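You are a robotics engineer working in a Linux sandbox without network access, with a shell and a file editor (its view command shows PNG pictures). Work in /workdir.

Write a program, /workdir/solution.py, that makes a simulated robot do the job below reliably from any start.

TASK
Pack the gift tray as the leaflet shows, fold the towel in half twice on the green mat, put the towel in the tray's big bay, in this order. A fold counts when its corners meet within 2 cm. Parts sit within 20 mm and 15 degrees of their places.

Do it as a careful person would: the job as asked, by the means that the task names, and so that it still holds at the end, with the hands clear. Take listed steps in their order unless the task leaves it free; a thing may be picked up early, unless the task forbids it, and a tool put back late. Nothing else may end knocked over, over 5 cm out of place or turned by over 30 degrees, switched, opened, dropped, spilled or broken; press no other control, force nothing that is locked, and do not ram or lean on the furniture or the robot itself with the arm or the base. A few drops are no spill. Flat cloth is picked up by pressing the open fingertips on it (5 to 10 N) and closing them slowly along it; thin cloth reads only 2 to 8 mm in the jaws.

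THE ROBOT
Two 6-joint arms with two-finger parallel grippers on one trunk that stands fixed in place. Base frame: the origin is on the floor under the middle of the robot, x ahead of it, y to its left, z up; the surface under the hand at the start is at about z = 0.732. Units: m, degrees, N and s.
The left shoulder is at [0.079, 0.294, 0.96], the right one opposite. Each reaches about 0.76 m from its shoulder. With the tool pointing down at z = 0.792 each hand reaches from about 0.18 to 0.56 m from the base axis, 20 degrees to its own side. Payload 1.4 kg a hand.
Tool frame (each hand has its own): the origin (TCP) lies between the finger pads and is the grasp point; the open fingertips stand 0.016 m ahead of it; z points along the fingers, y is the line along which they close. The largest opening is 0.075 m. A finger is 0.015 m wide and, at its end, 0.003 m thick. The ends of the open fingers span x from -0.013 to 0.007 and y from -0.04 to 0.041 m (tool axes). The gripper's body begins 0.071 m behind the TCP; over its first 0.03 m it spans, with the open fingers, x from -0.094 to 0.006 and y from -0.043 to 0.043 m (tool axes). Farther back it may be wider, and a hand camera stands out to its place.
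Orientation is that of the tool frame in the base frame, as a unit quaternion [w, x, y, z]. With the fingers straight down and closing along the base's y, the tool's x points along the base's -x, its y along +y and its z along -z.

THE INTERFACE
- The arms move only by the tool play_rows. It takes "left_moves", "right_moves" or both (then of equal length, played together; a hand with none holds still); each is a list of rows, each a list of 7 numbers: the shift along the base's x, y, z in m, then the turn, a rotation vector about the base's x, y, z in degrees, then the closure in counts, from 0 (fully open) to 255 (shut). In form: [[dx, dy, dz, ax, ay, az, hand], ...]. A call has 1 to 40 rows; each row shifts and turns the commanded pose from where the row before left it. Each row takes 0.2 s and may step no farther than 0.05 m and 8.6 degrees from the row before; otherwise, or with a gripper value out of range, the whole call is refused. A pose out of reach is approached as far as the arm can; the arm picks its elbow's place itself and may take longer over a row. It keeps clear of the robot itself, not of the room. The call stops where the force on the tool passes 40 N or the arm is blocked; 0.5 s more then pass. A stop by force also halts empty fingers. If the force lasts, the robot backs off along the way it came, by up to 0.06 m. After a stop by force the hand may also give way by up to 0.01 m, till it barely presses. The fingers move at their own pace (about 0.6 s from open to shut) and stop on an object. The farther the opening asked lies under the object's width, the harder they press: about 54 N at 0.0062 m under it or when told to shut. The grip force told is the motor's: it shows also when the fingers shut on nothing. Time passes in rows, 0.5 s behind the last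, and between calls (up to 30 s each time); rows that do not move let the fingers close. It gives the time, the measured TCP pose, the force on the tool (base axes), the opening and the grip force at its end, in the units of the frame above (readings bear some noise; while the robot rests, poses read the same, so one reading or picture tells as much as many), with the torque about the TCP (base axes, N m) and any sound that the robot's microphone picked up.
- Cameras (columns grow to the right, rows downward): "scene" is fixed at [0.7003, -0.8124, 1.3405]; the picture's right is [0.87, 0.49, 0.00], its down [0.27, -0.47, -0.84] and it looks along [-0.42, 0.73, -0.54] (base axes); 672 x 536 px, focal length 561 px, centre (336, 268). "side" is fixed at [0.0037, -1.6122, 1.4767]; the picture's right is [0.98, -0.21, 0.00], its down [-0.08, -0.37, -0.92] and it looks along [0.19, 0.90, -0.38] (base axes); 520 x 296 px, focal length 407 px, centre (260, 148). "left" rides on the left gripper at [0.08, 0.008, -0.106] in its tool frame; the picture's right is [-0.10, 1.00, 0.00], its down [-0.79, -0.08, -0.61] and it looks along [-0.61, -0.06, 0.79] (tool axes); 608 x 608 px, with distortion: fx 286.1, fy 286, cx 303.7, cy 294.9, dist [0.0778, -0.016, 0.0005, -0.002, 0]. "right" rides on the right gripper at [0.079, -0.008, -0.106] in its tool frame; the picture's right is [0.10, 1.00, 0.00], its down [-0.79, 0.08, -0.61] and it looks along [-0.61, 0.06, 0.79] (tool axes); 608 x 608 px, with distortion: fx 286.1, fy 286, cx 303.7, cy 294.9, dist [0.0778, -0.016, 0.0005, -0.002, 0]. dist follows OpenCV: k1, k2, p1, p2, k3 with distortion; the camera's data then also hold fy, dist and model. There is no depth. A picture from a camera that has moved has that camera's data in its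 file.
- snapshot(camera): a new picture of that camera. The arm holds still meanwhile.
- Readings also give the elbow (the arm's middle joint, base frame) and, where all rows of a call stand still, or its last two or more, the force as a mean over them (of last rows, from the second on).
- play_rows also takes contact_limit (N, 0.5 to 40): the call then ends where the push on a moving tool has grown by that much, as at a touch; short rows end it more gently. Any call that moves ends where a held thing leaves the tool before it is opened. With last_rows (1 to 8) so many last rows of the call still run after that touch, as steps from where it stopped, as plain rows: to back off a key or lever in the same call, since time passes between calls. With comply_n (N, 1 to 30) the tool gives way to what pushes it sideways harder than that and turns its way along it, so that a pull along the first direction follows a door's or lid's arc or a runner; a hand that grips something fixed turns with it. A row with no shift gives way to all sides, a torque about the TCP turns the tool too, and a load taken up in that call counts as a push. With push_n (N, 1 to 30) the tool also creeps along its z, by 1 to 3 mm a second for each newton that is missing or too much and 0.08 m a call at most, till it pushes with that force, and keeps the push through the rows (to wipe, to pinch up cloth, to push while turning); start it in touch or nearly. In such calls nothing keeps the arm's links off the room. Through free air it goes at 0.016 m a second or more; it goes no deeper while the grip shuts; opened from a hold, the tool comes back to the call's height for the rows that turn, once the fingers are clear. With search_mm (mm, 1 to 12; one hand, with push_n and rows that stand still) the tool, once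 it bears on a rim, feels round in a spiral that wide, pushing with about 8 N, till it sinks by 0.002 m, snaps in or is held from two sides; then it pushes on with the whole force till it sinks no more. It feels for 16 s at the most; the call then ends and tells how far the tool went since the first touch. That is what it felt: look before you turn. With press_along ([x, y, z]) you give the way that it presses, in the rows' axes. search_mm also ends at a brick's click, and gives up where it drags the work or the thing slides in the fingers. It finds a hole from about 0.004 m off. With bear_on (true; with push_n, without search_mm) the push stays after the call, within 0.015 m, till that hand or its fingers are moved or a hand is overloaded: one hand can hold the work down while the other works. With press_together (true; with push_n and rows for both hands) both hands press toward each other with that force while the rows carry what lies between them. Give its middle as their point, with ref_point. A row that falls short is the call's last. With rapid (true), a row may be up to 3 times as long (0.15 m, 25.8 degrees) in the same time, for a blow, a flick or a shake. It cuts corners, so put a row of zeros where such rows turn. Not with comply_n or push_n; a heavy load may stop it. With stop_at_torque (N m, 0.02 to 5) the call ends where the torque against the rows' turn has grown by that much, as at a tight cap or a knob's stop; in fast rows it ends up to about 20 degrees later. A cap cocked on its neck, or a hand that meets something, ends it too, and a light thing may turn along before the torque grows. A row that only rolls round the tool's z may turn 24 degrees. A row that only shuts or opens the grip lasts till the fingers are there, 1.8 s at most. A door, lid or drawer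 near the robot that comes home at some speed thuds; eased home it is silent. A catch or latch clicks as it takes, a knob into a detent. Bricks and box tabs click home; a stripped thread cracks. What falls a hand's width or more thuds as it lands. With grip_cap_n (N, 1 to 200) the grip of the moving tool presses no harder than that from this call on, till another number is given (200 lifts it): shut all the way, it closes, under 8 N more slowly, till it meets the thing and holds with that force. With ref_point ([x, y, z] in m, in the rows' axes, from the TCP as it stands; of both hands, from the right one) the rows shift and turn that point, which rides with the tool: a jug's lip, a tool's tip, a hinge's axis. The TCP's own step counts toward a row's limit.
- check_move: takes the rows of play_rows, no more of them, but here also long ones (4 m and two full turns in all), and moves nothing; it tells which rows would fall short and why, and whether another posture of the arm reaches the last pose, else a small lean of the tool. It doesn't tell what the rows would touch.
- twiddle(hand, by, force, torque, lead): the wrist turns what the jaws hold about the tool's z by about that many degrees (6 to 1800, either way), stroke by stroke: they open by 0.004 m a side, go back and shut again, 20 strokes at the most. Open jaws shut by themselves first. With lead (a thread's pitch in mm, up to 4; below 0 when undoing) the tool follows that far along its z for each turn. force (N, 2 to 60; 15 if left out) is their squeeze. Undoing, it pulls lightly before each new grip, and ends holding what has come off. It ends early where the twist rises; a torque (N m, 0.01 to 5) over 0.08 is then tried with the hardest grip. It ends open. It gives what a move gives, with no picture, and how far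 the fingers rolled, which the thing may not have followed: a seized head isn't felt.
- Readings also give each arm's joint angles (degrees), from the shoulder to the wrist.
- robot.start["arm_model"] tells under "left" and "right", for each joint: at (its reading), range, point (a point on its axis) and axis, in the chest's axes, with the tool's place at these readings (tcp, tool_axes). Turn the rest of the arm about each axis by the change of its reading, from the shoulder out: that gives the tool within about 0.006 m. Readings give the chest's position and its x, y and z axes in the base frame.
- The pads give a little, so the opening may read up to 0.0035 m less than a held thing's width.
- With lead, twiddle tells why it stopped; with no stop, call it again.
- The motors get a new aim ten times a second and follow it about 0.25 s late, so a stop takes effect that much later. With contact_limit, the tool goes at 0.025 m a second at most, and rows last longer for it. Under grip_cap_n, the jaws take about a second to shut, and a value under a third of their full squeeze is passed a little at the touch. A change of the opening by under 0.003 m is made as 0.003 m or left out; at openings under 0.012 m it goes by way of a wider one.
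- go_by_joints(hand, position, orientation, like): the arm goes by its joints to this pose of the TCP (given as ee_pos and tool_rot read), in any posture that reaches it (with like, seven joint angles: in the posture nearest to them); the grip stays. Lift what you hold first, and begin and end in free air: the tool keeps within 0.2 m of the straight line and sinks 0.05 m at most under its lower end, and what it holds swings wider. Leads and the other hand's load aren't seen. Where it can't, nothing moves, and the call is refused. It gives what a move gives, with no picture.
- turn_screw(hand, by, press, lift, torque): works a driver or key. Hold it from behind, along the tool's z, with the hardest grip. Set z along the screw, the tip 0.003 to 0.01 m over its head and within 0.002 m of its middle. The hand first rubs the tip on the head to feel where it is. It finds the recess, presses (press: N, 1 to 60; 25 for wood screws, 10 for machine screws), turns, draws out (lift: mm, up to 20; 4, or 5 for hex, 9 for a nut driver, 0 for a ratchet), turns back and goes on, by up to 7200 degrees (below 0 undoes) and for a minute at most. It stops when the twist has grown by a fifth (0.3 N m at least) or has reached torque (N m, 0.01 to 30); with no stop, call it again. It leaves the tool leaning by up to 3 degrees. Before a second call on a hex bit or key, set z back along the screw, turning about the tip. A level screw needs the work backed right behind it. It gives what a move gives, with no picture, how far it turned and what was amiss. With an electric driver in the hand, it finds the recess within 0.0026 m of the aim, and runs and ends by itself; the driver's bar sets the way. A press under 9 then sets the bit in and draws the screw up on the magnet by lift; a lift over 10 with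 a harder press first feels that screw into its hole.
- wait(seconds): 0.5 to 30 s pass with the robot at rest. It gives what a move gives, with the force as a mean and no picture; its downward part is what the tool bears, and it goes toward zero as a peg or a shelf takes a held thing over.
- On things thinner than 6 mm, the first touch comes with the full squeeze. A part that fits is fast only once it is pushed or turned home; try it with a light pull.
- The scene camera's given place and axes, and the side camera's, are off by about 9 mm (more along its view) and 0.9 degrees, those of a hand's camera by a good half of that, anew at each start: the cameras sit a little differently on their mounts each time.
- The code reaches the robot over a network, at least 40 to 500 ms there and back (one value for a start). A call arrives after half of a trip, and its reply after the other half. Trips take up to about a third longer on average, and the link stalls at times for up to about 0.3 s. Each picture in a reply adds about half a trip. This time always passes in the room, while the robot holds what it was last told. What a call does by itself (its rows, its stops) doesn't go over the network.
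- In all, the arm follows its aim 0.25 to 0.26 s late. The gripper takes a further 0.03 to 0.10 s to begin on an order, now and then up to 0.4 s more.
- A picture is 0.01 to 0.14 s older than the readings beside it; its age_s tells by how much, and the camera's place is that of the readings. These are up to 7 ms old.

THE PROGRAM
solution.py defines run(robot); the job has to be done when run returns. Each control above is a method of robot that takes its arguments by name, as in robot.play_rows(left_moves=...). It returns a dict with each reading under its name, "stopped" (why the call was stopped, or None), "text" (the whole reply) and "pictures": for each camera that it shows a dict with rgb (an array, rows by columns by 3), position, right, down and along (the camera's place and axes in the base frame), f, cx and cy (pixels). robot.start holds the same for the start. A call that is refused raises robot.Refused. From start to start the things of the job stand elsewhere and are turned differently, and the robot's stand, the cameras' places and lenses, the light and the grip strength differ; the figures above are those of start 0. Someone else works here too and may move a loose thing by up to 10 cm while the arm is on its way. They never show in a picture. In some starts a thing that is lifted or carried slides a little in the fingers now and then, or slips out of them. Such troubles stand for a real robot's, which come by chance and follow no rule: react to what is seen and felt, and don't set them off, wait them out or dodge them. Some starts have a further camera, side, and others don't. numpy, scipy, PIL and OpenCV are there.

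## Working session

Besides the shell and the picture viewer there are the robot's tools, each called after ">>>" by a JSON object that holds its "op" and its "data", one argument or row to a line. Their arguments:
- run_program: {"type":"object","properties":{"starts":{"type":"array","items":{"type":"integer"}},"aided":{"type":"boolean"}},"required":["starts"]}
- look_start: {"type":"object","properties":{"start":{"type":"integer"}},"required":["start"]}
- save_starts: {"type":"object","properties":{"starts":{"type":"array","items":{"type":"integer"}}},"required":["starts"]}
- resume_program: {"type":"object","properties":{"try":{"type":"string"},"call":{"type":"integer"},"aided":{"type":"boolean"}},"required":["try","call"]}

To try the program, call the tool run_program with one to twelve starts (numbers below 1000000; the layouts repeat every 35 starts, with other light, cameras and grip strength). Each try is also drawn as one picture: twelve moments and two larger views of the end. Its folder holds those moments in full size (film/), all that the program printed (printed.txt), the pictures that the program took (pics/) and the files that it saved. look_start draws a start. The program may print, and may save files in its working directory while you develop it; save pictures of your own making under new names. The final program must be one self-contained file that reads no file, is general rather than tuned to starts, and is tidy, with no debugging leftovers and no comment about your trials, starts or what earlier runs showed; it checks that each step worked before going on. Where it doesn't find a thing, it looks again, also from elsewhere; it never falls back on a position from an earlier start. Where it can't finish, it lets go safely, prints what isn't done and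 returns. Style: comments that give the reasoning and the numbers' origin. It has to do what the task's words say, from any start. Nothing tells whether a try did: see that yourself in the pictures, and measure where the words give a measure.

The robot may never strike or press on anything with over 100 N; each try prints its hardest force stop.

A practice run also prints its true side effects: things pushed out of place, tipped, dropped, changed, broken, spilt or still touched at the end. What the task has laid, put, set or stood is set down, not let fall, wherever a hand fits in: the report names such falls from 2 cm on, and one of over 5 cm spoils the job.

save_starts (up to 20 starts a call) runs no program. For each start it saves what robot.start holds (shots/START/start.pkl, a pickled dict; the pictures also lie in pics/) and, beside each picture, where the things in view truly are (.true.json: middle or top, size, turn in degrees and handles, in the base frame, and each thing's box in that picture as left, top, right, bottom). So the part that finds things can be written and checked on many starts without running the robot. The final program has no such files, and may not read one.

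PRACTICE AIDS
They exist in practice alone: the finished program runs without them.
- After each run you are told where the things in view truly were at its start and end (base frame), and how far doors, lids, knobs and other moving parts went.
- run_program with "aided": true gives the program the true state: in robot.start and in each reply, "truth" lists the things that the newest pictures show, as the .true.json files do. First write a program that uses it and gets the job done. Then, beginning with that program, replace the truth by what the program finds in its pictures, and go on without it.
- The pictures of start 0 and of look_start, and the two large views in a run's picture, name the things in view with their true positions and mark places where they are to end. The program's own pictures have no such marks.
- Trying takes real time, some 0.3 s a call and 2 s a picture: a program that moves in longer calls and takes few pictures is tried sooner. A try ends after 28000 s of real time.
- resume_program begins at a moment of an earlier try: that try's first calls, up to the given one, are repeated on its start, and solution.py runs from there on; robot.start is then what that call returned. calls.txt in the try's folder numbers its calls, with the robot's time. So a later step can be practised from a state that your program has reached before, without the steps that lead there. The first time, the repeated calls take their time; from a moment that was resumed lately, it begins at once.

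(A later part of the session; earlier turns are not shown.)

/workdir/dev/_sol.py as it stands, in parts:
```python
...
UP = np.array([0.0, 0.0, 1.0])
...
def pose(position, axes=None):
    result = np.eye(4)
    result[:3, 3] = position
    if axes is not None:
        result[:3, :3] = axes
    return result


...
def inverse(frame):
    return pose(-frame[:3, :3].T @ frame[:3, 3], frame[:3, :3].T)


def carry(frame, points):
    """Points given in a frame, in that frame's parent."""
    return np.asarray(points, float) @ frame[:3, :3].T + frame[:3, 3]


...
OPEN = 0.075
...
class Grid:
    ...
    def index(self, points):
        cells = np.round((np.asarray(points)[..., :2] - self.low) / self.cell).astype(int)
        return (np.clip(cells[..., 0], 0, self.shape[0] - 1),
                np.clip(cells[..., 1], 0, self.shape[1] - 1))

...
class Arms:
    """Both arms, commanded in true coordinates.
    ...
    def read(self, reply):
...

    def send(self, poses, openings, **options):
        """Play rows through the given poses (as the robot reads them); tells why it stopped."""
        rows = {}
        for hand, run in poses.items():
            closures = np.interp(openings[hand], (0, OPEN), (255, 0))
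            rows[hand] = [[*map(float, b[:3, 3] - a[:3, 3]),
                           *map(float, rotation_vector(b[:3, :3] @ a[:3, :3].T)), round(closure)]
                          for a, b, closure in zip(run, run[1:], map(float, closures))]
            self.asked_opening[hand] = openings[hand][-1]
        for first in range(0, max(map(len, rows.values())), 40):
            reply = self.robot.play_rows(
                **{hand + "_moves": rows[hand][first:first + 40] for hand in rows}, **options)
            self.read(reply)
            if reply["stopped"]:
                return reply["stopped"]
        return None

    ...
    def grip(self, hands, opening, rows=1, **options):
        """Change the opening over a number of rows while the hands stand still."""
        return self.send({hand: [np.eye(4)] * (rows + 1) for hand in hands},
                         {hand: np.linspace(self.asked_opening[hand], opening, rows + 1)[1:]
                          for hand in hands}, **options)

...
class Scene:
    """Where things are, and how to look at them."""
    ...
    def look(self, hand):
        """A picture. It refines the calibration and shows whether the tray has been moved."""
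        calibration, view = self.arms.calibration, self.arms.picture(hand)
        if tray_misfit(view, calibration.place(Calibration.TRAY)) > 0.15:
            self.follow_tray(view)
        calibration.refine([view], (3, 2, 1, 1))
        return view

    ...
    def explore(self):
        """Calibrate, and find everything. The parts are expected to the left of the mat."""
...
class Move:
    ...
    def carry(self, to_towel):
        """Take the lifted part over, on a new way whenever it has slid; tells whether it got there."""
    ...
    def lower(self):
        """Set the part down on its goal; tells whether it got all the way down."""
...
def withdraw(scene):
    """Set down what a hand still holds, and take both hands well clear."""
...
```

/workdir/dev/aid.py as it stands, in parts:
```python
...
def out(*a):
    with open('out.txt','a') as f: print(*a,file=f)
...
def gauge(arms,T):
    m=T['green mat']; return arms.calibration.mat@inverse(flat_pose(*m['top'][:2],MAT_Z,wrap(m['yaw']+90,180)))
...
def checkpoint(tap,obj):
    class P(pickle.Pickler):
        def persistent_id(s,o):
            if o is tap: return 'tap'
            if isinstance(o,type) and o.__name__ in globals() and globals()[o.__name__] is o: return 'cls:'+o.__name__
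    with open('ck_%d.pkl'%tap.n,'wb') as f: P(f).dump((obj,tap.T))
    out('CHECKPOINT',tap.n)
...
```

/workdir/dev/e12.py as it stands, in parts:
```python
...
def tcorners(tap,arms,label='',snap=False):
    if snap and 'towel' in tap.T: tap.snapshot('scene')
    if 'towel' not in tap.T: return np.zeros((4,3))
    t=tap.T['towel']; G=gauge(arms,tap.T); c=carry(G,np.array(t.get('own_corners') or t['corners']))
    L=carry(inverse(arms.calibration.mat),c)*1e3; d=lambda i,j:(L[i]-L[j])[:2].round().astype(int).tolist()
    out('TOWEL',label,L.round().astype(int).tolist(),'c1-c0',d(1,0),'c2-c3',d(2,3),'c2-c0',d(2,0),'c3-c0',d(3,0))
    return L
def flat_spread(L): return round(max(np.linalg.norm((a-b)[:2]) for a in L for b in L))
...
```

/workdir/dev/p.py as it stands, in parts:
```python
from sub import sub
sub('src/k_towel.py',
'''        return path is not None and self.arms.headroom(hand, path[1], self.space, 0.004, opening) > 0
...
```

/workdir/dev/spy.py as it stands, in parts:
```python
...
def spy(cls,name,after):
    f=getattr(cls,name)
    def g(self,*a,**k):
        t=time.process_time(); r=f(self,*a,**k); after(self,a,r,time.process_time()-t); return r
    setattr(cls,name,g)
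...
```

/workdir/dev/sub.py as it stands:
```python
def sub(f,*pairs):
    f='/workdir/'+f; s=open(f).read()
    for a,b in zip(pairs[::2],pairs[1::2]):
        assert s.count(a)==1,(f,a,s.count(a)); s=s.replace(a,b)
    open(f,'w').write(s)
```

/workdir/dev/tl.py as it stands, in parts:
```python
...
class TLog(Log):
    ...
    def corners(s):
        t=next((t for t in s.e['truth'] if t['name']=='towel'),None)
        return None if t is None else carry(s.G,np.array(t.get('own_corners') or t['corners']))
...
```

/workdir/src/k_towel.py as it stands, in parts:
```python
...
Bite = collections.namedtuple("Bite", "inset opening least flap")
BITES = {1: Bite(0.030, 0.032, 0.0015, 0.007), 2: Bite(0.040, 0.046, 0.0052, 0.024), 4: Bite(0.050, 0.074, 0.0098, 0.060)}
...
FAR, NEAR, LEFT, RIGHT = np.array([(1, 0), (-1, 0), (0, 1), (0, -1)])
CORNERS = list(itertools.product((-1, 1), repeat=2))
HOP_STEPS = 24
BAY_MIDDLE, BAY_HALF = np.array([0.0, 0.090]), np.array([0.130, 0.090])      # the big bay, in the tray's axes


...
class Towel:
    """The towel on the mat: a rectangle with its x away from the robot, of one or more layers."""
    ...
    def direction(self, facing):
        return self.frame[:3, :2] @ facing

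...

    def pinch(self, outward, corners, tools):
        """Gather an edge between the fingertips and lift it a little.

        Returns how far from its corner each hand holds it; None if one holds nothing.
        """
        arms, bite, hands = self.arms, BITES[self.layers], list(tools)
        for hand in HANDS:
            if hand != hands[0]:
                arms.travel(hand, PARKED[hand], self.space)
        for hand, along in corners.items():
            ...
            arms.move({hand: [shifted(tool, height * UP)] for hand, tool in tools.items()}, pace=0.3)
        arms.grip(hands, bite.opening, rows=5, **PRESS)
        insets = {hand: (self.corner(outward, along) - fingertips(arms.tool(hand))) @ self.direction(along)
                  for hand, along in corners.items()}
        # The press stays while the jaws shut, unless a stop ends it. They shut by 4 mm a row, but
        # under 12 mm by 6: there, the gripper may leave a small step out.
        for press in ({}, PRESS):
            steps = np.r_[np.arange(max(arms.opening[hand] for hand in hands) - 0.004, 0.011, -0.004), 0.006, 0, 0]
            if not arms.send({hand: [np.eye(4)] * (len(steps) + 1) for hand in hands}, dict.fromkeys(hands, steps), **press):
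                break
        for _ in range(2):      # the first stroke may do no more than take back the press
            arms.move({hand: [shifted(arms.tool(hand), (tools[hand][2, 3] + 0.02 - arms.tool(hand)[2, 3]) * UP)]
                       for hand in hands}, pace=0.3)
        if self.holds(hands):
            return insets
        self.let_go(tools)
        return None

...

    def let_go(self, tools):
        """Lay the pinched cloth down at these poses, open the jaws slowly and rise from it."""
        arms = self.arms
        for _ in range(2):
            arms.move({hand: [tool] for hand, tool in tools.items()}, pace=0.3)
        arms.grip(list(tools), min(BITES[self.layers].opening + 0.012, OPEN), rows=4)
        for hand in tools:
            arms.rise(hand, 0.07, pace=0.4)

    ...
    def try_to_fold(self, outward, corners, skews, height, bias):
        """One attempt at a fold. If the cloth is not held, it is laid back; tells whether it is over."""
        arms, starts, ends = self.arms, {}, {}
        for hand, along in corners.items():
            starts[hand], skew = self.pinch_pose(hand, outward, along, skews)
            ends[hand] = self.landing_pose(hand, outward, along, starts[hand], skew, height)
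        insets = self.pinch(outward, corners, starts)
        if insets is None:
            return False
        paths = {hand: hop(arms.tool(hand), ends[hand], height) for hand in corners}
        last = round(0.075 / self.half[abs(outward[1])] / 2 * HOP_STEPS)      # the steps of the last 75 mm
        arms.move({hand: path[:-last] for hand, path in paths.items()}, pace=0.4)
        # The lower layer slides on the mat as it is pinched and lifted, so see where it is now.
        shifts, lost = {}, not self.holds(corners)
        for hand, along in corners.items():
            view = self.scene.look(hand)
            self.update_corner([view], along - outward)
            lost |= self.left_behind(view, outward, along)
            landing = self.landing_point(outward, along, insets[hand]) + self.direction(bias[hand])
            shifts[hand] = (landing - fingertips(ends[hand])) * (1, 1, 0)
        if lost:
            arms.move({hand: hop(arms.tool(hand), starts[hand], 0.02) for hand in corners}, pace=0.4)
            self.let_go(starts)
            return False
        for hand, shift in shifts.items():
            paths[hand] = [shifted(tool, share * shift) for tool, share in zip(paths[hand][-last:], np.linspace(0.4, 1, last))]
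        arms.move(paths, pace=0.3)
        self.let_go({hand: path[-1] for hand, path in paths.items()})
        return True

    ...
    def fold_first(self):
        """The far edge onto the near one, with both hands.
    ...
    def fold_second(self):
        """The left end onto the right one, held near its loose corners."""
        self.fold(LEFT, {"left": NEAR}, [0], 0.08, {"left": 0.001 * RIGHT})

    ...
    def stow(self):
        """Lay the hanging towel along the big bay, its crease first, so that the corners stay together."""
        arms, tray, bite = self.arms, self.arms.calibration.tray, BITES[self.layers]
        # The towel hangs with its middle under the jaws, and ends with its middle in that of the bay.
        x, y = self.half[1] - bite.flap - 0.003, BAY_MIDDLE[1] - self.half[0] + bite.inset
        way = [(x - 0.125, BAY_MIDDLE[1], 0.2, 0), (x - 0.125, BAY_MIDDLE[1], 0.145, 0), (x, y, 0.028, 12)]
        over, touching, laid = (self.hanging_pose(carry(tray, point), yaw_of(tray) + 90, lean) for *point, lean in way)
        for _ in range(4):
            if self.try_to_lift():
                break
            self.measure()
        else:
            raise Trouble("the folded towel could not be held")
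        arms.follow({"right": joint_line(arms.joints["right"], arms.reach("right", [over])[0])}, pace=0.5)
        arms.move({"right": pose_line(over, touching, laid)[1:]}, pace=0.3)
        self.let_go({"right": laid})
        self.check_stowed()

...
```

```bash
cd /workdir; for r in 026_start2 027_start2 028_start5 029_start18 030_start0; do echo "=== $r"; sed -n '/    def pinch(self/,/    def holds/p' runs/$r/solution.py | sed -n '/arms.grip(hands, bite.opening, rows=2)/,$p'; done
```

```text
=== 026_start2
        arms.grip(hands, bite.opening, rows=2)
        for height in (0.008, 0.008, 0.0):
            arms.move({hand: [shifted(tool, height * UP)] for hand, tool in tools.items()}, pace=0.3)
        arms.grip(hands, bite.opening, rows=5, push_n=PRESS)
        # The inner fingertip drags its bit of cloth along, so that is where the jaws will hold it.
        tips = {hand: carry(arms.tool(hand), [(0, side * bite.opening / 2, FINGERTIP_Z) for side in (-1, 1)]) for hand in hands}
        held = {hand: min(tips[hand], key=lambda tip: tip @ self.direction(outward)) for hand in hands}
        # The press stays while the jaws shut, unless a stop ends it. They shut by 4 mm a row.
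        for press in ({}, {"push_n": PRESS}, {"push_n": PRESS}):
            if not arms.grip(hands, 0.0, rows=2 + int(max(arms.opening[hand] for hand in hands) / 0.004), **press):
                break
            arms.asked_opening.update({hand: arms.opening[hand] for hand in hands})
        arms.grip(hands, 0.0, rows=2)
        arms.move({hand: [shifted(arms.tool(hand), 0.025 * UP)] for hand in hands}, pace=0.3)
        if self.holds(hands):
            return held
        self.let_go(tools)
        return None

    def holds(self, hands):
=== 027_start2
        arms.grip(hands, bite.opening, rows=2)
        for height in (0.008, 0.008, 0.0):
            arms.move({hand: [shifted(tool, height * UP)] for hand, tool in tools.items()}, pace=0.3)
        arms.grip(hands, bite.opening, rows=5, **PRESS)
        insets = {hand: (self.corner(outward, along) - fingertips(arms.tool(hand))) @ self.direction(along)
                  for hand, along in corners.items()}
        # The press stays while the jaws shut, unless a stop ends it. They shut by 4 mm a row.
        for press in ({}, PRESS):
            if not arms.grip(hands, 0.0, rows=2 + int(max(arms.opening[hand] for hand in hands) / 0.004), **press):
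                break
            arms.asked_opening.update({hand: arms.opening[hand] for hand in hands})
        arms.grip(hands, 0.0, rows=2)
        for _ in range(2):      # the first stroke may do no more than take back the press
            arms.move({hand: [shifted(arms.tool(hand), (tools[hand][2, 3] + 0.02 - arms.tool(hand)[2, 3]) * UP)]
                       for hand in hands}, pace=0.3)
        if self.holds(hands):
            return insets
        self.let_go(tools)
        return None

    def holds(self, hands):
=== 028_start5
        arms.grip(hands, bite.opening, rows=2)
        for height in (0.008, 0.008, 0.0):
            arms.move({hand: [shifted(tool, height * UP)] for hand, tool in tools.items()}, pace=0.3)
        arms.grip(hands, bite.opening, rows=5, **PRESS)
        insets = {hand: (self.corner(outward, along) - fingertips(arms.tool(hand))) @ self.direction(along)
                  for hand, along in corners.items()}
        # The press stays while the jaws shut, unless a stop ends it. They shut by 4 mm a row.
        for press in ({}, PRESS):
            if not arms.grip(hands, 0.0, rows=2 + int(max(arms.opening[hand] for hand in hands) / 0.004), **press):
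                break
            arms.asked_opening.update({hand: arms.opening[hand] for hand in hands})
        arms.grip(hands, 0.0, rows=2)
        for _ in range(2):      # the first stroke may do no more than take back the press
            arms.move({hand: [shifted(arms.tool(hand), (tools[hand][2, 3] + 0.02 - arms.tool(hand)[2, 3]) * UP)]
                       for hand in hands}, pace=0.3)
        if self.holds(hands):
            return insets
        self.let_go(tools)
        return None

    def holds(self, hands):
=== 029_start18
        arms.grip(hands, bite.opening, rows=2)
        for height in (0.008, 0.008, 0.0):
            arms.move({hand: [shifted(tool, height * UP)] for hand, tool in tools.items()}, pace=0.3)
        arms.grip(hands, bite.opening, rows=5, **PRESS)
        insets = {hand: (self.corner(outward, along) - fingertips(arms.tool(hand))) @ self.direction(along)
                  for hand, along in corners.items()}
        # The press stays while the jaws shut, unless a stop ends it. They shut by 4 mm a row.
        for press in ({}, PRESS):
            if not arms.grip(hands, 0.0, rows=2 + int(max(arms.opening[hand] for hand in hands) / 0.004), **press):
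                break
            arms.asked_opening.update({hand: arms.opening[hand] for hand in hands})
        arms.grip(hands, 0.0, rows=2)
        for _ in range(2):      # the first stroke may do no more than take back the press
            arms.move({hand: [shifted(arms.tool(hand), (tools[hand][2, 3] + 0.02 - arms.tool(hand)[2, 3]) * UP)]
                       for hand in hands}, pace=0.3)
        if self.holds(hands):
            return insets
        self.let_go(tools)
        return None

    def holds(self, hands):
=== 030_start0
        arms.grip(hands, bite.opening, rows=2)
        for height in (0.008, 0.008, 0.0):
            arms.move({hand: [shifted(tool, height * UP)] for hand, tool in tools.items()}, pace=0.3)
        arms.grip(hands, bite.opening, rows=5, **PRESS)
        insets = {hand: (self.corner(outward, along) - fingertips(arms.tool(hand))) @ self.direction(along)
                  for hand, along in corners.items()}
        # The press stays while the jaws shut, unless a stop ends it. They shut by 4 mm a row.
        for press in ({}, PRESS):
            if not arms.grip(hands, 0.0, rows=2 + int(max(arms.opening[hand] for hand in hands) / 0.004), **press):
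                break
            arms.asked_opening.update({hand: arms.opening[hand] for hand in hands})
        arms.grip(hands, 0.0, rows=2)
        for _ in range(2):      # the first stroke may do no more than take back the press
            arms.move({hand: [shifted(arms.tool(hand), (tools[hand][2, 3] + 0.02 - arms.tool(hand)[2, 3]) * UP)]
                       for hand in hands}, pace=0.3)
        if self.holds(hands):
            return insets
        self.let_go(tools)
        return None

    def holds(self, hands):
```

```bash
cd /workdir; for d in runs/02[4-9]* runs/03*; do echo $d $(grep -cE "PINCH FAILED" $d/out.txt) $(grep -E "PINCH" $d/out.txt | sed -E 's/\{.*//; s/corners.*//' | tr '\n' ' '); done
```

```text
runs/024_start10 0
runs/024_start13 0
runs/024_start21 0
runs/024_start23 0
runs/024_start34 0
runs/024_start7 0
runs/025_start0 1 !PINCH FAILED 1 [0.0437, 0.044] PINCH 1 [0.0025, 0.0025] PINCH 2 [0.0071]
runs/025_start18 0 PINCH 1 [0.0022, 0.0025] PINCH 2 [0.0067]
runs/025_start2 1 !PINCH FAILED 1 [0.0445, 0.0438] PINCH 1 [0.0026, 0.0038] PINCH 2 [0.0058]
runs/025_start21 0 PINCH 1 [0.0024, 0.0026] PINCH 2 [0.007] PINCH 4 [0.0114]
runs/025_start3 0 PINCH 1 [0.0024, 0.003] PINCH 2 [0.0062] PINCH 4 [0.0114]
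runs/025_start5 4 PINCH 1 [0.0023, 0.0024] !PINCH FAILED 2 [0.0459] !PINCH FAILED 2 [0.0459] !PINCH FAILED 2 [0.0459] !PINCH FAILED 2 [0.0459]
runs/026_start0 0 PINCH 1 [0.0025, 0.0019]
runs/026_start12 4 !PINCH FAILED 1 [0.075, 0.075] None !PINCH FAILED 1 [0.075, 0.075] None !PINCH FAILED 1 [0.075, 0.075] None !PINCH FAILED 1 [0.075, 0.075] None
runs/026_start18 0 PINCH 1 [0.0025, 0.0022] PINCH 2 [0.0063] PINCH 4 [0.011]
runs/026_start2 0 PINCH 1 [0.0026, 0.0026] PINCH 2 [0.0061] PINCH 4 [0.0112]
runs/026_start21 0 PINCH 1 [0.0024, 0.0022] PINCH 2 [0.0062]
runs/026_start23 0 PINCH 1 [0.0027, 0.002] PINCH 2 [0.007] PINCH 4 [0.0101]
runs/026_start3 4 !PINCH FAILED 1 [0.075, 0.075] None !PINCH FAILED 1 [0.075, 0.075] None !PINCH FAILED 1 [0.075, 0.075] None !PINCH FAILED 1 [0.075, 0.075] None
runs/026_start5 0 PINCH 1 [0.0026, 0.0023] PINCH 2 [0.0071] PINCH 4 [0.0111]
runs/027_start0 0 PINCH 1 [0.0022, 0.0025] PINCH 2 [0.0062] PINCH 4 [0.0118]
runs/027_start1 0 PINCH 1 [0.0026, 0.0022] PINCH 2 [0.0059] PINCH 4 [0.01]
runs/027_start12 0 PINCH 1 [0.0023, 0.0031] PINCH 2 [0.0064] PINCH 4 [0.0098]
runs/027_start18 0 PINCH 1 [0.0025, 0.0025] PINCH 2 [0.0063] PINCH 4 [0.0088]
runs/027_start2 0 PINCH 1 [0.0026, 0.0026] PINCH 2 [0.0061] PINCH 4 [0.0106]
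runs/027_start21 0 PINCH 1 [0.0022, 0.0022] PINCH 2 [0.0064] PINCH 4 [0.0108]
runs/027_start23 0 PINCH 1 [0.0023, 0.002] PINCH 2 [0.0055] PINCH 4 [0.009]
runs/027_start3 0 PINCH 1 [0.0026, 0.0027] PINCH 2 [0.0064] PINCH 4 [0.0109]
runs/027_start5 0 PINCH 1 [0.0022, 0.0022] PINCH 2 [0.0071] PINCH 2 [0.0062] PINCH 4 [0.0096]
runs/027_start7 1 PINCH 1 [0.0025, 0.0022] PINCH 2 [0.0059] PINCH 4 [0.0087] !PINCH FAILED 4 [0.0745] None
runs/028_start5 0 PINCH 4 [0.0084]
runs/029_start18 0 PINCH 4 [0.0083]
runs/030_start0 0 PINCH 1 [0.0022, 0.0031] PINCH 2 [0.0065]
runs/030_start1 0
runs/030_start11 2 !PINCH FAILED 1 [0.0437, 0.0437] None !PINCH FAILED 1 [0.0443, 0.0443] None PINCH 1 [0.0025, 0.0025] PINCH 2 [0.0059]
runs/030_start12 0 PINCH 1 [0.0022, 0.0027] PINCH 2 [0.0062]
runs/030_start18 0
runs/030_start19 0
runs/030_start2 0
runs/030_start26 1 !PINCH FAILED 1 [0.0442, 0.0437] None PINCH 1 [0.0026, 0.0024] PINCH 2 [0.0062]
runs/030_start3 0 PINCH 1 [0.0024, 0.0024] PINCH 2 [0.0062]
runs/030_start5 1 PINCH 1 [0.0024, 0.0024] !PINCH FAILED 2 [0.0582] None PINCH 2 [0.0067]
runs/030_start6 0
runs/030_start7 0
runs/031_start10 0
runs/031_start14 0 PINCH 1 [0.0023, 0.0064] PINCH 2 [0.0071] PINCH 4 [0.0118]
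runs/031_start15 0 PINCH 1 [0.0022, 0.0032] PINCH 2 [0.0065] PINCH 4 [0.0113]
runs/031_start16 1 !PINCH FAILED 1 [0.0443, 0.044] None PINCH 1 [0.0025, 0.0025] PINCH 2 [0.0053] PINCH 4 [0.0108]
runs/031_start17 0 PINCH 1 [0.0023, 0.0026] PINCH 2 [0.0063] PINCH 4 [0.0112]
runs/031_start19 0 PINCH 1 [0.0022, 0.0021] PINCH 2 [0.0078] PINCH 4 [0.0109]
runs/031_start20 0 PINCH 1 [0.0023, 0.0021] PINCH 2 [0.0068] PINCH 4 [0.012]
runs/031_start21 0
runs/031_start23 0 PINCH 1 [0.0023, 0.0027] PINCH 2 [0.007] PINCH 4 [0.0113]
runs/032_start10 1 !PINCH FAILED 1 [0.044, 0.044] None PINCH 1 [0.0025, 0.0025] PINCH 2 [0.0065] PINCH 4 [0.0109]
runs/032_start21 0 PINCH 1 [0.0024, 0.0029] PINCH 2 [0.0079] PINCH 4 [0.0112]
runs/032_start22 0 PINCH 1 [0.0029, 0.0024] PINCH 2 [0.007] PINCH 4 [0.0118]
runs/032_start25 0 PINCH 1 [0.0026, 0.0023] PINCH 2 [0.0073] PINCH 4 [0.0106]
runs/032_start27 0 PINCH 1 [0.0022, 0.0025] PINCH 2 [0.0068] PINCH 4 [0.0124]
runs/032_start28 0 PINCH 1 [0.0022, 0.0022] PINCH 2 [0.0067] PINCH 4 [0.0113]
runs/032_start29 0 PINCH 1 [0.0023, 0.0038] PINCH 2 [0.0067] PINCH 4 [0.012]
runs/032_start30 0 PINCH 1 [0.0024, 0.0022] PINCH 2 [0.0076] PINCH 4 [0.012]
runs/032_start31 0
runs/032_start32 0 PINCH 1 [0.0024, 0.0032] PINCH 2 [0.0068] PINCH 4 [0.012]
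runs/034_start31 0 PINCH 1 [0.0024, 0.0021]
runs/034_start36 0 PINCH 1 [0.0024, 0.0022]
runs/034_start38 0 PINCH 1 [0.0029, 0.0029]
runs/034_start40 0 PINCH 1 [0.0023, 0.0023]
runs/034_start43 0 PINCH 1 [0.0022, 0.0022]
runs/034_start50 0 PINCH 1 [0.0022, 0.0022]
runs/034_start52 0 PINCH 1 [0.0024, 0.0031]
runs/034_start54 0 PINCH 1 [0.0022, 0.0022]
```

```bash
cd /workdir; for r in 030_start11 030_start26 031_start16 032_start10; do echo == $r; grep -B12 -m1 "PINCH FAILED" runs/$r/out.txt | cut -c1-330 | sed -E 's/\[[-0-9 ]+\] F/F/g; s/\([0-9+.]+\)//' | head -9;  grep -E "TOWEL m1|pinch_pose|MEASURED 1" runs/$r/out.txt | cut -c1-150 | head -12; done
```

```text
== 030_start11
#46 t129.9  3  l [0.463, 0.1975, 0.7602] F [-2.7, 1.5, 0.8] w 0.0319 0.1 r [0.4758, -0.1144, 0.7621] F [-2.5, -0.8, 1.4] w 0.0319 0.1  
#47 t132.1  3  l [0.4629, 0.1975, 0.7554] F [-1.6, 0.7, 1.4] w 0.0319 0.0 r [0.4757, -0.1151, 0.7555] F [0.7, 0.0, 0.4] w 0.0319 0.2  
#48 t134.4  5 {'push_n': 7, 'press_along': [0, 0, -1]} l [0.4649, 0.1965, 0.7503] F [2.3, 0.0, 3.7] w 0.0319 0.0 r [0.4761, -0.1146, 0.7508] F [-1.3, -0.7, 5.3] w 0.0319 0.0  
#49 t142.3  9  l [0.4651, 0.1959, 0.7517] F [-0.5, -0.9, 6.6] w 0.0028 50.1 r [0.4759, -0.1141, 0.7532] F [-0.8, -0.3, 6.3] w 0.0043 12.7  
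#50 t144.4  2  l [0.4651, 0.1959, 0.7517] F [-0.1, -0.3, 5.0] w 0.0028 50.1 r [0.4759, -0.1141, 0.7532] F [-0.9, -1.1, 5.6] w 0.0043 13.1  
#51 t146.4  4  l [0.462, 0.1969, 0.7578] F [2.5, -0.5, -0.2] w 0.0028 49.5 r [0.4748, -0.1145, 0.7574] F [3.1, 1.0, 0.4] w 0.0037 10.5  
#52 t148.4  4  l [0.4604, 0.1978, 0.7726] F [-0.1, 0.1, -0.9] w 0.0028 50.1 r [0.4734, -0.1167, 0.7698] F [1.3, 0.3, -1.8] w 0.0037 10.0  
#53 t150.4  4  l [0.4661, 0.1962, 0.7622] F [-1.5, 0.2, 1.2] w 0.0028 49.9 r [0.477, -0.114, 0.7619] F [1.2, 1.5, -0.3] w 0.0037 9.3  
#54 t152.6  3  l [0.4661, 0.1972, 0.7553] F [-0.5, -0.3, 1.6] w 0.0028 50.4 r [0.4774, -0.1142, 0.7575] F [-9.8, -3.3, 2.4] w 0.0037 9.9  
MEASURED 1 [1. 1.] 2.0 [[-126.2, -201.9], [-143.0, 181.8], [138.9, -185.6], [120.6, 197.0]]
TOWEL m1 [[-125, -202, 3], [137, -186, 4], [119, 196, 3], [-143, 180, 3]] c1-c0 [262, 16] c2-c3 [262, 16] c2-c0 [244, 398] c3-c0 [-18, 382]
pinch_pose right [129.5, -153.0, 3.1] z [-0.11  0.13 -0.98] y [-0.99 -0.05  0.1 ] 0
pinch_pose left [116.0, 163.8, 3.1] z [-0.1  -0.14 -0.98] y [ 0.99  0.02 -0.1 ] 0
MEASURED 1 [7. 2.] 2.3 [[-118.0, -197.8], [-123.0, 184.3], [145.2, -184.2], [132.0, 191.6]]
TOWEL m1 [[-117, -198, 3], [143, -183, 5], [131, 189, 3], [-121, 184, 3]] c1-c0 [260, 15] c2-c3 [252, 5] c2-c0 [248, 387] c3-c0 [-4, 382]
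pinch_pose right [136.6, -151.5, 3.1] z [-0.11  0.13 -0.98] y [-0.99 -0.05  0.1 ] 0
pinch_pose left [125.5, 158.4, 3.1] z [-0.1  -0.14 -0.98] y [ 0.99  0.02 -0.1 ] 0
MEASURED 1 [17.  1.] 2.1 [[-102.0, -200.2], [-121.1, 182.4], [152.5, -179.7], [138.6, 194.0]]
TOWEL m1 [[-101, -201, 3], [150, -178, 7], [137, 192, 6], [-120, 182, 3]] c1-c0 [251, 23] c2-c3 [257, 10] c2-c0 [238, 393] c3-c0 [-19, 383]
pinch_pose right [140.0, -147.2, 3.1] z [-0.11  0.13 -0.98] y [-0.99 -0.05  0.1 ] 0
pinch_pose left [130.6, 160.7, 3.1] z [-0.1  -0.14 -0.98] y [ 0.99  0.02 -0.1 ] 0
== 030_start26
#52 t152.2  8  l [0.5641, 0.2012, 0.7624] F [-2.7, -0.4, 1.2] w 0.032 0.1 r [0.5744, -0.122, 0.7591] F [1.6, 0.0, 0.9] w 0.032 0.0  
#53 t155.2  8  l [0.5651, 0.2014, 0.7571] F [0.5, -0.2, 1.0] w 0.032 0.0 r [0.5735, -0.1233, 0.7519] F [3.1, 0.4, 0.1] w 0.032 0.3  
#54 t157.3  5 {'push_n': 7, 'press_along': [0, 0, -1]} l [0.5656, 0.2012, 0.7516] F [3.2, -1.1, 4.1] w 0.032 0.0 r [0.5732, -0.1227, 0.7499] F [1.9, -1.0, 3.6] w 0.0322 0.5  
#55 t170.3  10  l [0.5636, 0.2005, 0.7555] F [2.3, 0.0, 5.9] w 0.0029 15.6 r [0.5736, -0.1192, 0.7507] F [3.6, 0.0, 3.9] w 0.0023 55.6  
#56 t172.3  2  l [0.5635, 0.2005, 0.7555] F [1.9, -0.7, 5.6] w 0.0029 15.8 r [0.5736, -0.1192, 0.7507] F [2.6, -0.7, 4.6] w 0.0023 54.7  
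#57 t175.2  9  l [0.5624, 0.2014, 0.7579] F [3.6, -0.3, 0.6] w 0.0028 14.5 r [0.5723, -0.1213, 0.7562] F [-1.2, -0.2, -1.4] w 0.0023 55.0  
#58 t178.0  9  l [0.5629, 0.202, 0.7719] F [-2.6, -0.2, 0.1] w 0.0028 14.4 r [0.5705, -0.1221, 0.7688] F [-0.8, 0.7, -0.7] w 0.0023 55.3  
#59 t180.9  9  l [0.5657, 0.2016, 0.761] F [3.5, 0.6, 0.6] w 0.0028 14.6 r [0.5761, -0.1233, 0.7646] F [-0.1, 0.7, 1.7] w 0.0023 54.2  
#60 t184.0  8  l [0.566, 0.2016, 0.7581] F [3.3, -0.3, 2.2] w 0.0028 14.7 r [0.5755, -0.1226, 0.7536] F [-0.5, -0.4, 0.5] w 0.0023 55.1  
MEASURED 1 [2. 4.] 1.9 [[-126.3, -202.5], [-142.0, 181.2], [138.3, -185.7], [120.6, 196.9]]
TOWEL m1 [[-125, -202, 3], [137, -185, 4], [119, 196, 3], [-143, 180, 3]] c1-c0 [262, 17] c2-c3 [262, 16] c2-c0 [244, 398] c3-c0 [-18, 382]
pinch_pose right [130.0, -152.2, 4.4] z [-0.02  0.59 -0.8 ] y [-0.99  0.07  0.08] 10
pinch_pose left [115.0, 163.9, 3.7] z [-0.09 -0.34 -0.93] y [ 1.   0.  -0.1] 0
MEASURED 1 [ 6. -1.] 1.9 [[-118.6, -202.2], [-135.4, 180.8], [139.4, -182.9], [122.7, 192.7]]
TOWEL m1 [[-117, -202, 3], [138, -181, 11], [123, 192, 3], [-135, 180, 3]] c1-c0 [255, 21] c2-c3 [258, 12] c2-c0 [240, 394] c3-c0 [-18, 382]
pinch_pose right [128.4, -148.7, 4.1] z [ 0.    0.48 -0.88] y [-0.98  0.17  0.09] 15
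pinch_pose left [119.0, 159.9, 4.1] z [-0.08 -0.47 -0.88] y [ 1.   -0.01 -0.09] 0
pinch_pose left [-86.2, 165.1, 4.7] z [ 0.14 -0.14 -0.98] y [-0.02  0.99 -0.14] 0
pinch_pose right [-60.0, -158.2, 8.0] z [ 0.13  0.18 -0.97] y [-0.06  0.98  0.18] 0
pinch_pose right [-59.7, -161.3, 8.0] z [ 0.12  0.19 -0.97] y [-0.13  0.98  0.18] 0
pinch_pose right [-58.5, -158.8, 8.0] z [ 0.12  0.19 -0.97] y [-0.13  0.98  0.18] 0
== 031_start16
#329 t618.0  8  l [0.5123, 0.1429, 0.7599] F [3.7, -0.8, -0.2] w 0.032 0.1 r [0.5212, -0.1775, 0.7585] F [1.7, 0.8, -0.3] w 0.032 0.0  
#330 t620.4  8  l [0.5131, 0.1427, 0.7599] F [1.8, -0.3, -0.4] w 0.032 0.2 r [0.5226, -0.1781, 0.7532] F [-2.3, 0.6, 0.6] w 0.032 0.1  
#331 t622.1  5 {'push_n': 7, 'press_along': [0, 0, -1]} l [0.5165, 0.1413, 0.7528] F [-0.4, 1.1, 3.0] w 0.032 0.1 r [0.5231, -0.178, 0.75] F [-4.5, -1.3, 4.9] w 0.0319 0.2  
#332 t625.0  8  l [0.5195, 0.1407, 0.7548] F [0.6, -0.4, 0.9] w 0.0062 0.3 r [0.526, -0.1768, 0.7531] F [2.0, 0.4, 1.1] w 0.0061 0.5 stopped in row 6 (right hand): the held thing left the tool; the commanded pose is now the measured one 
#333 t628.4  3 {'push_n': 7, 'press_along': [0, 0, -1]} l [0.5199, 0.1405, 0.7522] F [1.1, 0.2, 7.6] w 0.0 41.8 r [0.5263, -0.1761, 0.7511] F [-1.9, -1.7, 7.6] w 0.0023 58.8  
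#334 t631.1  10  l [0.5194, 0.1398, 0.7551] F [3.0, 0.0, 0.2] w 0.0 41.4 r [0.5264, -0.1769, 0.7523] F [1.9, 1.1, 0.9] w 0.0023 58.9  
#335 t633.6  9  l [0.5171, 0.1407, 0.7727] F [0.1, 0.2, -0.8] w 0.0 41.3 r [0.5236, -0.1778, 0.7619] F [-0.3, 0.0, -1.6] w 0.0023 58.8  
#336 t636.2  9  l [0.514, 0.1411, 0.7639] F [1.7, -0.9, 0.2] w 0.0 41.8 r [0.5248, -0.1775, 0.7623] F [1.6, 1.2, 1.1] w 0.0023 59.8  
#337 t638.5  8  l [0.5133, 0.1415, 0.757] F [-3.1, 1.4, 0.2] w 0.0 41.9 r [0.5248, -0.1775, 0.7556] F [-2.6, -0.8, 0.9] w 0.0023 59.2  
MEASURED 1 [1. 2.] 1.9 [[-127.0, -202.8], [-142.4, 179.9], [138.1, -186.2], [120.2, 196.4]]
TOWEL m1 [[-125, -202, 3], [137, -186, 4], [119, 196, 3], [-143, 180, 3]] c1-c0 [262, 16] c2-c3 [262, 16] c2-c0 [244, 398] c3-c0 [-18, 382]
pinch_pose right [129.2, -153.5, 3.1] z [-0.11  0.13 -0.98] y [-0.99 -0.05  0.1 ] 0
pinch_pose left [114.5, 163.3, 3.1] z [-0.1  -0.14 -0.98] y [ 0.99  0.02 -0.1 ] 0
MEASURED 1 [6. 2.] 1.8 [[-116.4, -201.8], [-137.7, 180.2], [141.2, -184.0], [126.7, 193.9]]
TOWEL m1 [[-115, -202, 3], [139, -184, 13], [126, 193, 3], [-137, 180, 3]] c1-c0 [254, 18] c2-c3 [263, 13] c2-c0 [241, 395] c3-c0 [-22, 382]
pinch_pose right [131.9, -151.3, 3.3] z [-0.11  0.2  -0.97] y [-0.99 -0.06  0.1 ] 0
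pinch_pose left [120.5, 160.7, 3.1] z [-0.1  -0.14 -0.98] y [ 0.99  0.02 -0.1 ] 0
pinch_pose left [-82.3, 167.2, 4.7] z [ 0.14 -0.14 -0.98] y [-0.02  0.99 -0.14] 0
pinch_pose right [-72.9, -166.2, 8.0] z [ 0.13  0.18 -0.97] y [-0.06  0.98  0.18] 0
== 032_start10
#304 t556.2  11  l [0.5123, 0.0957, 0.7672] F [-0.6, -0.5, 0.4] w 0.0319 0.1 r [0.5243, -0.2196, 0.7619] F [0.4, 0.8, 0.2] w 0.0316 0.0  
#305 t558.5  8  l [0.5089, 0.0974, 0.7572] F [2.4, -1.0, 0.0] w 0.0319 0.0 r [0.524, -0.2199, 0.7601] F [-1.7, 0.3, 1.0] w 0.0316 0.0  
#306 t560.8  8  l [0.5124, 0.0952, 0.7576] F [-3.9, 2.2, 0.7] w 0.0319 0.1 r [0.5247, -0.2193, 0.7533] F [-0.2, -0.4, -0.2] w 0.0316 0.0  
#307 t562.4  5 {'push_n': 7, 'press_along': [0, 0, -1]} l [0.5131, 0.0944, 0.752] F [0.9, -0.7, 4.0] w 0.0319 0.1 r [0.5252, -0.2189, 0.7499] F [0.0, 0.4, 4.2] w 0.0316 0.0  
#308 t575.4  8  l [0.5155, 0.0935, 0.7529] F [0.6, 0.2, 3.6] w 0.0 41.1 r [0.5294, -0.2182, 0.7502] F [3.1, 0.3, 4.6] w 0.0015 53.9  
#309 t577.8  9  l [0.5101, 0.0965, 0.7585] F [-1.3, 0.3, -0.1] w 0.0 41.8 r [0.5243, -0.2197, 0.7538] F [0.4, 0.1, -0.4] w 0.0012 54.2  
#310 t580.3  9  l [0.5108, 0.0976, 0.7749] F [0.0, 0.2, -0.9] w 0.0 41.6 r [0.523, -0.2199, 0.7731] F [1.7, 1.0, -1.3] w 0.0012 54.3  
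#311 t582.8  9  l [0.5126, 0.0948, 0.7598] F [2.9, -2.2, -0.3] w 0.0 41.0 r [0.5261, -0.2186, 0.7607] F [-0.3, 0.2, 1.0] w 0.0012 53.5  
#312 t585.1  8  l [0.514, 0.0945, 0.759] F [-0.3, -0.2, 0.9] w 0.0 41.7 r [0.5263, -0.2186, 0.7535] F [-3.5, -0.1, 0.4] w 0.0012 53.6  
MEASURED 1 [2. 5.] 2.0 [[-126.5, -202.1], [-143.9, 181.6], [137.6, -185.9], [120.8, 196.8]]
TOWEL m1 [[-125, -202, 3], [137, -186, 4], [119, 196, 3], [-143, 180, 3]] c1-c0 [262, 16] c2-c3 [262, 16] c2-c0 [244, 398] c3-c0 [-18, 382]
pinch_pose right [128.7, -153.2, 3.1] z [-0.11  0.13 -0.98] y [-0.99 -0.05  0.1 ] 0
pinch_pose left [115.2, 163.6, 3.1] z [-0.1  -0.14 -0.98] y [ 0.99  0.02 -0.1 ] 0
MEASURED 1 [1. 4.] 1.9 [[-114.7, -202.5], [-138.2, 180.4], [141.8, -182.3], [126.5, 193.4]]
TOWEL m1 [[-112, -203, 3], [143, -181, 8], [126, 192, 3], [-136, 179, 3]] c1-c0 [255, 22] c2-c3 [262, 13] c2-c0 [238, 395] c3-c0 [-24, 382]
pinch_pose right [129.9, -149.7, 3.1] z [-0.11  0.13 -0.98] y [-0.99 -0.05  0.1 ] 0
pinch_pose left [119.9, 160.2, 3.3] z [-0.1  -0.21 -0.97] y [ 0.99  0.02 -0.1 ] 0
pinch_pose left [-86.5, 165.9, 4.7] z [ 0.14 -0.14 -0.98] y [-0.02  0.99 -0.14] 0
pinch_pose right [-67.4, -179.1, 8.0] z [ 0.13  0.18 -0.97] y [-0.06  0.98  0.18] 0
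```

```bash
cd /workdir; cp -r src src_034; cd dev; cat sub.py; python3 - <<'EOF'
from sub import sub
sub('src/k_towel.py',
'''    def pinch(self, outward, corners, tools):
''','''    def work_jaws(self, hands, outward, openings, share=1.0, **options):
        """Take the jaws through these openings while the inner fingertip stays where it is.

        So that finger pins the cloth and does not drag it. Neither fingertip goes any lower.
        """
        arms, poses, steps = self.arms, {}, {}
        for hand in hands:
            way = arms.tool(hand)[:3, 1] * np.sign(arms.tool(hand)[:3, 1] @ self.direction(outward))
            steps[hand] = np.repeat(np.r_[arms.opening[hand], openings], 2)[1:-1]
            changes = np.repeat(np.r_[arms.opening[hand], openings], 2)[1:] - arms.opening[hand]
            poses[hand] = [pose(share * (change * way / 2 + max(0, -max(change, 0) * way[2]) * UP)) for change in changes]
            steps[hand][0] = arms.asked_opening[hand] if openings[-1] > arms.opening[hand] else steps[hand][0]
        return arms.send(poses, steps, **options)

    def pinch(self, outward, corners, tools):
''',
'''            if not arms.send({hand: [np.eye(4)] * (len(steps) + 1) for hand in hands}, dict.fromkeys(hands, steps), **press):
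                break
''','''            if STILL[self.layers]:
                if not self.work_jaws(hands, outward, steps, **press):
                    break
            elif not arms.send({hand: [np.eye(4)] * (len(steps) + 1) for hand in hands}, dict.fromkeys(hands, steps), **press):
                break
''',
'''            return insets
        self.let_go(tools)
''','''            return insets
        self.let_go(tools, outward)
''',
'''    def let_go(self, tools):
''','''    def let_go(self, tools, outward):
''',
'''        arms.grip(list(tools), min(BITES[self.layers].opening + 0.012, OPEN), rows=4)
''','''        wide = min(BITES[self.layers].opening + 0.012, OPEN)
        if GENTLE[self.layers]:
            self.work_jaws(list(tools), outward, np.linspace(0.02, wide, 6))
        else:
            arms.grip(list(tools), wide, rows=4)
''',
'''            self.let_go(starts)
''','''            self.let_go(starts, outward)
''',
'''path[-1] for hand, path in paths.items()})
''','''path[-1] for hand, path in paths.items()}, -outward)
''',
'''            self.let_go(tools)
            return False
''','''            self.let_go(tools, RIGHT)
            return False
''',
'''        self.let_go({"right": laid})
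''','''        self.let_go({"right": laid}, FAR)
''',
'''HOP_STEPS = 24
''','''HOP_STEPS = 24
STILL, GENTLE = {1: 1, 2: 1, 4: 1}, {1: 1, 2: 1, 4: 1}
''')
EOF
cat > e17.py <<'EOF'
# towel only, with structured records
import random,os
R=random.Random(os.urandom(8)); REC=[]
def local(arms,F): return inverse(arms.calibration.mat)@F
def rec(kind,T,hands=(),snap=False,**k):
    arms=T.arms; tap=arms.robot
    if snap:
        for h in hands: T.scene.look(h)
    t=tap.T.get('towel'); c=None if t is None else carry(inverse(arms.calibration.mat)@gauge(arms,tap.T),np.array(t.get('own_corners') or t['corners']))
    REC.append(dict(kind=kind,n=tap.n,layers=T.layers,truth=c,frame=local(arms,T.frame),seen={w:carry(inverse(arms.calibration.mat),p) for w,p in T.corners.items()},
        tool={h:local(arms,arms.tool(h)) for h in hands},w={h:arms.opening[h] for h in hands},G={h:arms.squeeze[h] for h in hands},F={h:arms.force[h] for h in hands},J={h:arms.joints[h] for h in hands},mat=arms.calibration.mat,tray=arms.calibration.tray,**k))
    pickle.dump(dict(rec=REC,V=VAR),open('rec.pkl','wb'))
TW=[]; VAR={}
spy(Towel,'__init__',lambda T,a,r,t:TW.append(T))
spy(Towel,'measure',lambda T,a,r,t:rec('measured',T))
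spy(Towel,'pinch',lambda T,a,r,t:rec('pinched',T,list(a[2]),snap=bool(r),ok=r,planned={h:local(T.arms,p) for h,p in a[2].items()}))
spy(Towel,'let_go',lambda T,a,r,t:rec('left',T,list(a[0]),planned={h:local(T.arms,p) for h,p in a[0].items()}))
spy(Towel,'stow',lambda T,a,r,t:rec('stowed',T))
_send=Arms.send
def _s(s,poses,openings,**o):
    hs=list(poses); last=openings[hs[0]][-1]; T=TW and TW[-1].frame is not None and TW[-1]
    shut=T and last==0 and s.opening[hs[0]]>.025; opens=T and last>.03 and s.asked_opening[hs[0]]==0
    if shut: rec('pressed',T,hs)
    if opens: rec('landed',T,hs,snap=True)
    r=_send(s,poses,openings,**o)
    if shut: rec('shut',T,hs,stopped=r)
    if opens: rec('opened',T,hs)
    return r
Arms.send=_s
def _f1(T,a,r,t): L=tcorners(T.arms.robot,T.arms); out('F1',(L[1]-L[0])[:2].round(),(L[2]-L[3])[:2].round())
def _f2(T,a,r,t): L=tcorners(T.arms.robot,T.arms); out('F2',(L[1:]-L[0])[:,:2].round().astype(int).tolist(),flat_spread(L))
def _st(T,a,r,t): L=tcorners(T.arms.robot,T.arms); out('FS',(L[1:]-L[0])[:,:2].round().astype(int).tolist(),flat_spread(L))
spy(Towel,'fold_first',_f1); spy(Towel,'fold_second',_f2); spy(Towel,'stow',_st)
def choose(): pass
def experiment(tap,arms):
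    choose(); out('VARIANT',VAR); sc=Scene(arms); sc.explore(); T=Towel(sc); checkpoint(tap,T)
    T.fold_first(); T.fold_second(); T.stow(); withdraw(sc)
EOF
cat > v1.py <<'EOF'
def choose():
    VAR['o1']=R.choice((.028,.032,.038)); BITES[1]=Bite(.03,VAR['o1'],.0015,VAR['o1']-.016); BITES[2]=BITES[2]._replace(flap=.028)
EOF
cat t_dry2.py | head -50
```

```text
def sub(f,*pairs):
    f='/workdir/'+f; s=open(f).read()
    for a,b in zip(pairs[::2],pairs[1::2]):
        assert s.count(a)==1,(f,a,s.count(a)); s=s.replace(a,b)
    open(f,'w').write(s)
from t_dry import *
Scene.look=lambda s,h:None; Towel.find_edge=lambda *a:None; Towel.update_corner=lambda *a:None; Towel.left_behind=lambda *a:False; Towel.check_stowed=lambda s:None
def measure(T):
    T.space=T.scene.space()
    if T.layers==1: T.frame=T.arms.calibration.mat@flat_pose(-.003,-.003,0,3.5)
    T.corners={w:carry(T.frame,np.r_[w*T.half,0]) for w in CORNERS}
Towel.measure=measure
for s in map(int,sys.argv[1:]):
    sc,_=dry(s,[]); T=Towel(sc); t=time.time()
    try: T.fold_first(); T.fold_second(); T.stow(); withdraw(sc); print(s,'ok',sc.arms.robot.calls,'%.0fs'%(time.time()-t))
    except Trouble as e: print(s,e)
```

```bash
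cd /workdir/dev; python3 - <<'EOF'
from sub import sub
s=open('/workdir/src/k_towel.py').read()
a=s.index('        arms, poses, steps = self.arms, {}, {}\n'); b=s.index('    def pinch(self, outward, corners, tools)')
s=s[:a]+'''        arms, poses = self.arms, {}
        for hand in hands:
            way = arms.tool(hand)[:3, 1] * np.sign(arms.tool(hand)[:3, 1] @ self.direction(outward))
            changes = np.repeat(np.r_[0, openings - arms.opening[hand]], 2)[:-1]
            poses[hand] = [pose(change * way / 2 + max(change, 0) * max(-way[2], 0) * UP) for change in changes]
        return arms.send(poses, dict.fromkeys(hands, np.repeat(openings, 2)), **options)

'''+s[b:]
s=s.replace('openings, share=1.0, **options','openings, **options').replace('np.linspace(0.02, wide, 6))','np.arange(max(arms.opening[hand] for hand in tools) + 0.005, wide, 0.005))')
open('/workdir/src/k_towel.py','w').write(s)
EOF
python3 t_dry2.py 0 25; cd ..; python3 dev/build.py aid.py spy.py e12.py e17.py v1.py; python3 -c "import solution"
```

```text
0 the left arm finds no free way
25 ok 60 1s
```

```bash
cd /workdir/dev; cat t_dry.py | head -60; python3 t_dry2.py $(seq 0 34)
```

```text
# kinematic dry run of an experiment file: no physics, no pictures
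from t_plan import *
import sol
class Kin:
    Refused=KeyError
    def __init__(s,arms): s.arms=arms; s.j=dict(arms.joints); s.w={h:.075 for h in HANDS}; s.T={}; s.log=[{}]; s.rows=0; s.calls=0
    def play_rows(s,**k):
        s.calls+=1
        for h in HANDS:
            for r in k.get(h+'_moves',[]):
                assert np.linalg.norm(r[:3])<=.05 and np.linalg.norm(r[3:6])<=8.6,r
                t=arm_chain(h,s.j[h])[0]; t=pose(t[:3,3]+r[:3],rotation(r[3:6])@t[:3,:3]); s.j[h]=solve_arm(h,t); s.w[h]=max(.075*(1-r[6]/255),.01); s.rows+=1
        r=dict(stopped=None)
        for h in HANDS: r.update({h+'_joint angles':np.insert(s.j[h],2,0),h+'_gripper_width':s.w[h],h+'_grasp_force':50,h+'_contact_force':[0,0,0]})
        return r
def dry(s,files):
    sc=setup(s); arms=sc.arms; c=arms.calibration; arms.robot=Kin(arms)
    for p in sc.parts: p.pose=c.tray@flat_pose(*p.place,0,p.turns[0])
    G=sol.__dict__
    return sc,G
if __name__=='__main__':
    G=sol.__dict__
    for f in ('aid.py','spy.py','e12.py',sys.argv[1]): exec(open(f).read(),G)
    G['out']=lambda *a:print(*a) if not str(a[0]).startswith(('pinch_pose','RESULT')) else 0
    Arms.picture=lambda s,h:None; Scene.look=lambda s,h:None; Towel.measure=lambda s:None; Towel.find_edge=lambda *a:None
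    for s in map(int,sys.argv[2:]):
        sc,_=dry(s,[]); c=sc.arms.calibration; T=Towel(sc); T.layers=4; T.half=T.half/2
        for final,lean in ((False,30),(True,15)):
            T.frame=c.mat@flat_pose(-.06,-.10,0,2); T.corners={w:carry(T.frame,np.r_[w*T.half,0]) for w in CORNERS}
            G['cycle'](T,dict(bank=36,inset=.03,opening=.074,follow=.5),final,lean); T.views=[]
        print()
0 the left arm finds no free way
1 the left arm finds no free way
2 ok 60 1s
3 ok 60 1s
4 the left arm finds no free wayTraceback (most recent call last):
  File "/workdir/dev/t_dry2.py", line 10, in <module>
    try: T.fold_first(); T.fold_second(); T.stow(); withdraw(sc); print(s,'ok',sc.arms.robot.calls,'%.0fs'%(time.time()-t))
                                          ~~~~~~^^
  File "/workdir/dev/_sol.py", line 2456, in stow
    if self.try_to_lift():
       ~~~~~~~~~~~~~~~~^^
  File "/workdir/dev/_sol.py", line 2439, in try_to_lift
    if self.pinch(RIGHT, {"right": NEAR}, tools) is None:
       ~~~~~~~~~~^^^^^^^^^^^^^^^^^^^^^^^^^^^^^^^
  File "/workdir/dev/_sol.py", line 2292, in pinch
    arms.travel(hand, PARKED[hand], self.space)
    ~~~~~~~~~~~^^^^^^^^^^^^^^^^^^^^^^^^^^^^^^^^
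  File "/workdir/dev/_sol.py", line 1038, in travel
    path = self.route(hand, goal, space, max(opening, self.opening[hand]))
  File "/workdir/dev/_sol.py", line 1031, in route
    return next((path for path in paths if self.is_free(hand, path, space, opening)), None)
  File "/workdir/dev/_sol.py", line 1031, in <genexpr>
    return next((path for path in paths if self.is_free(hand, path, space, opening)), None)
                                  ^^^^^
  File "/workdir/dev/_sol.py", line 1030, in <genexpr>
    paths = (joint_line(start, *detour, goal) for detour in detours)
             ~~~~~~~~~~^^^^^^^^^^^^^^^^^^^^^^
  File "/workdir/dev/_sol.py", line 866, in joint_line
    return np.vstack([np.linspace(a, b, 2 + int(np.abs(b - a).max() / 2))
                                            ~~~^^^^^^^^^^^^^^^^^^^^^^^^^
ValueError: cannot convert float NaN to integer
```

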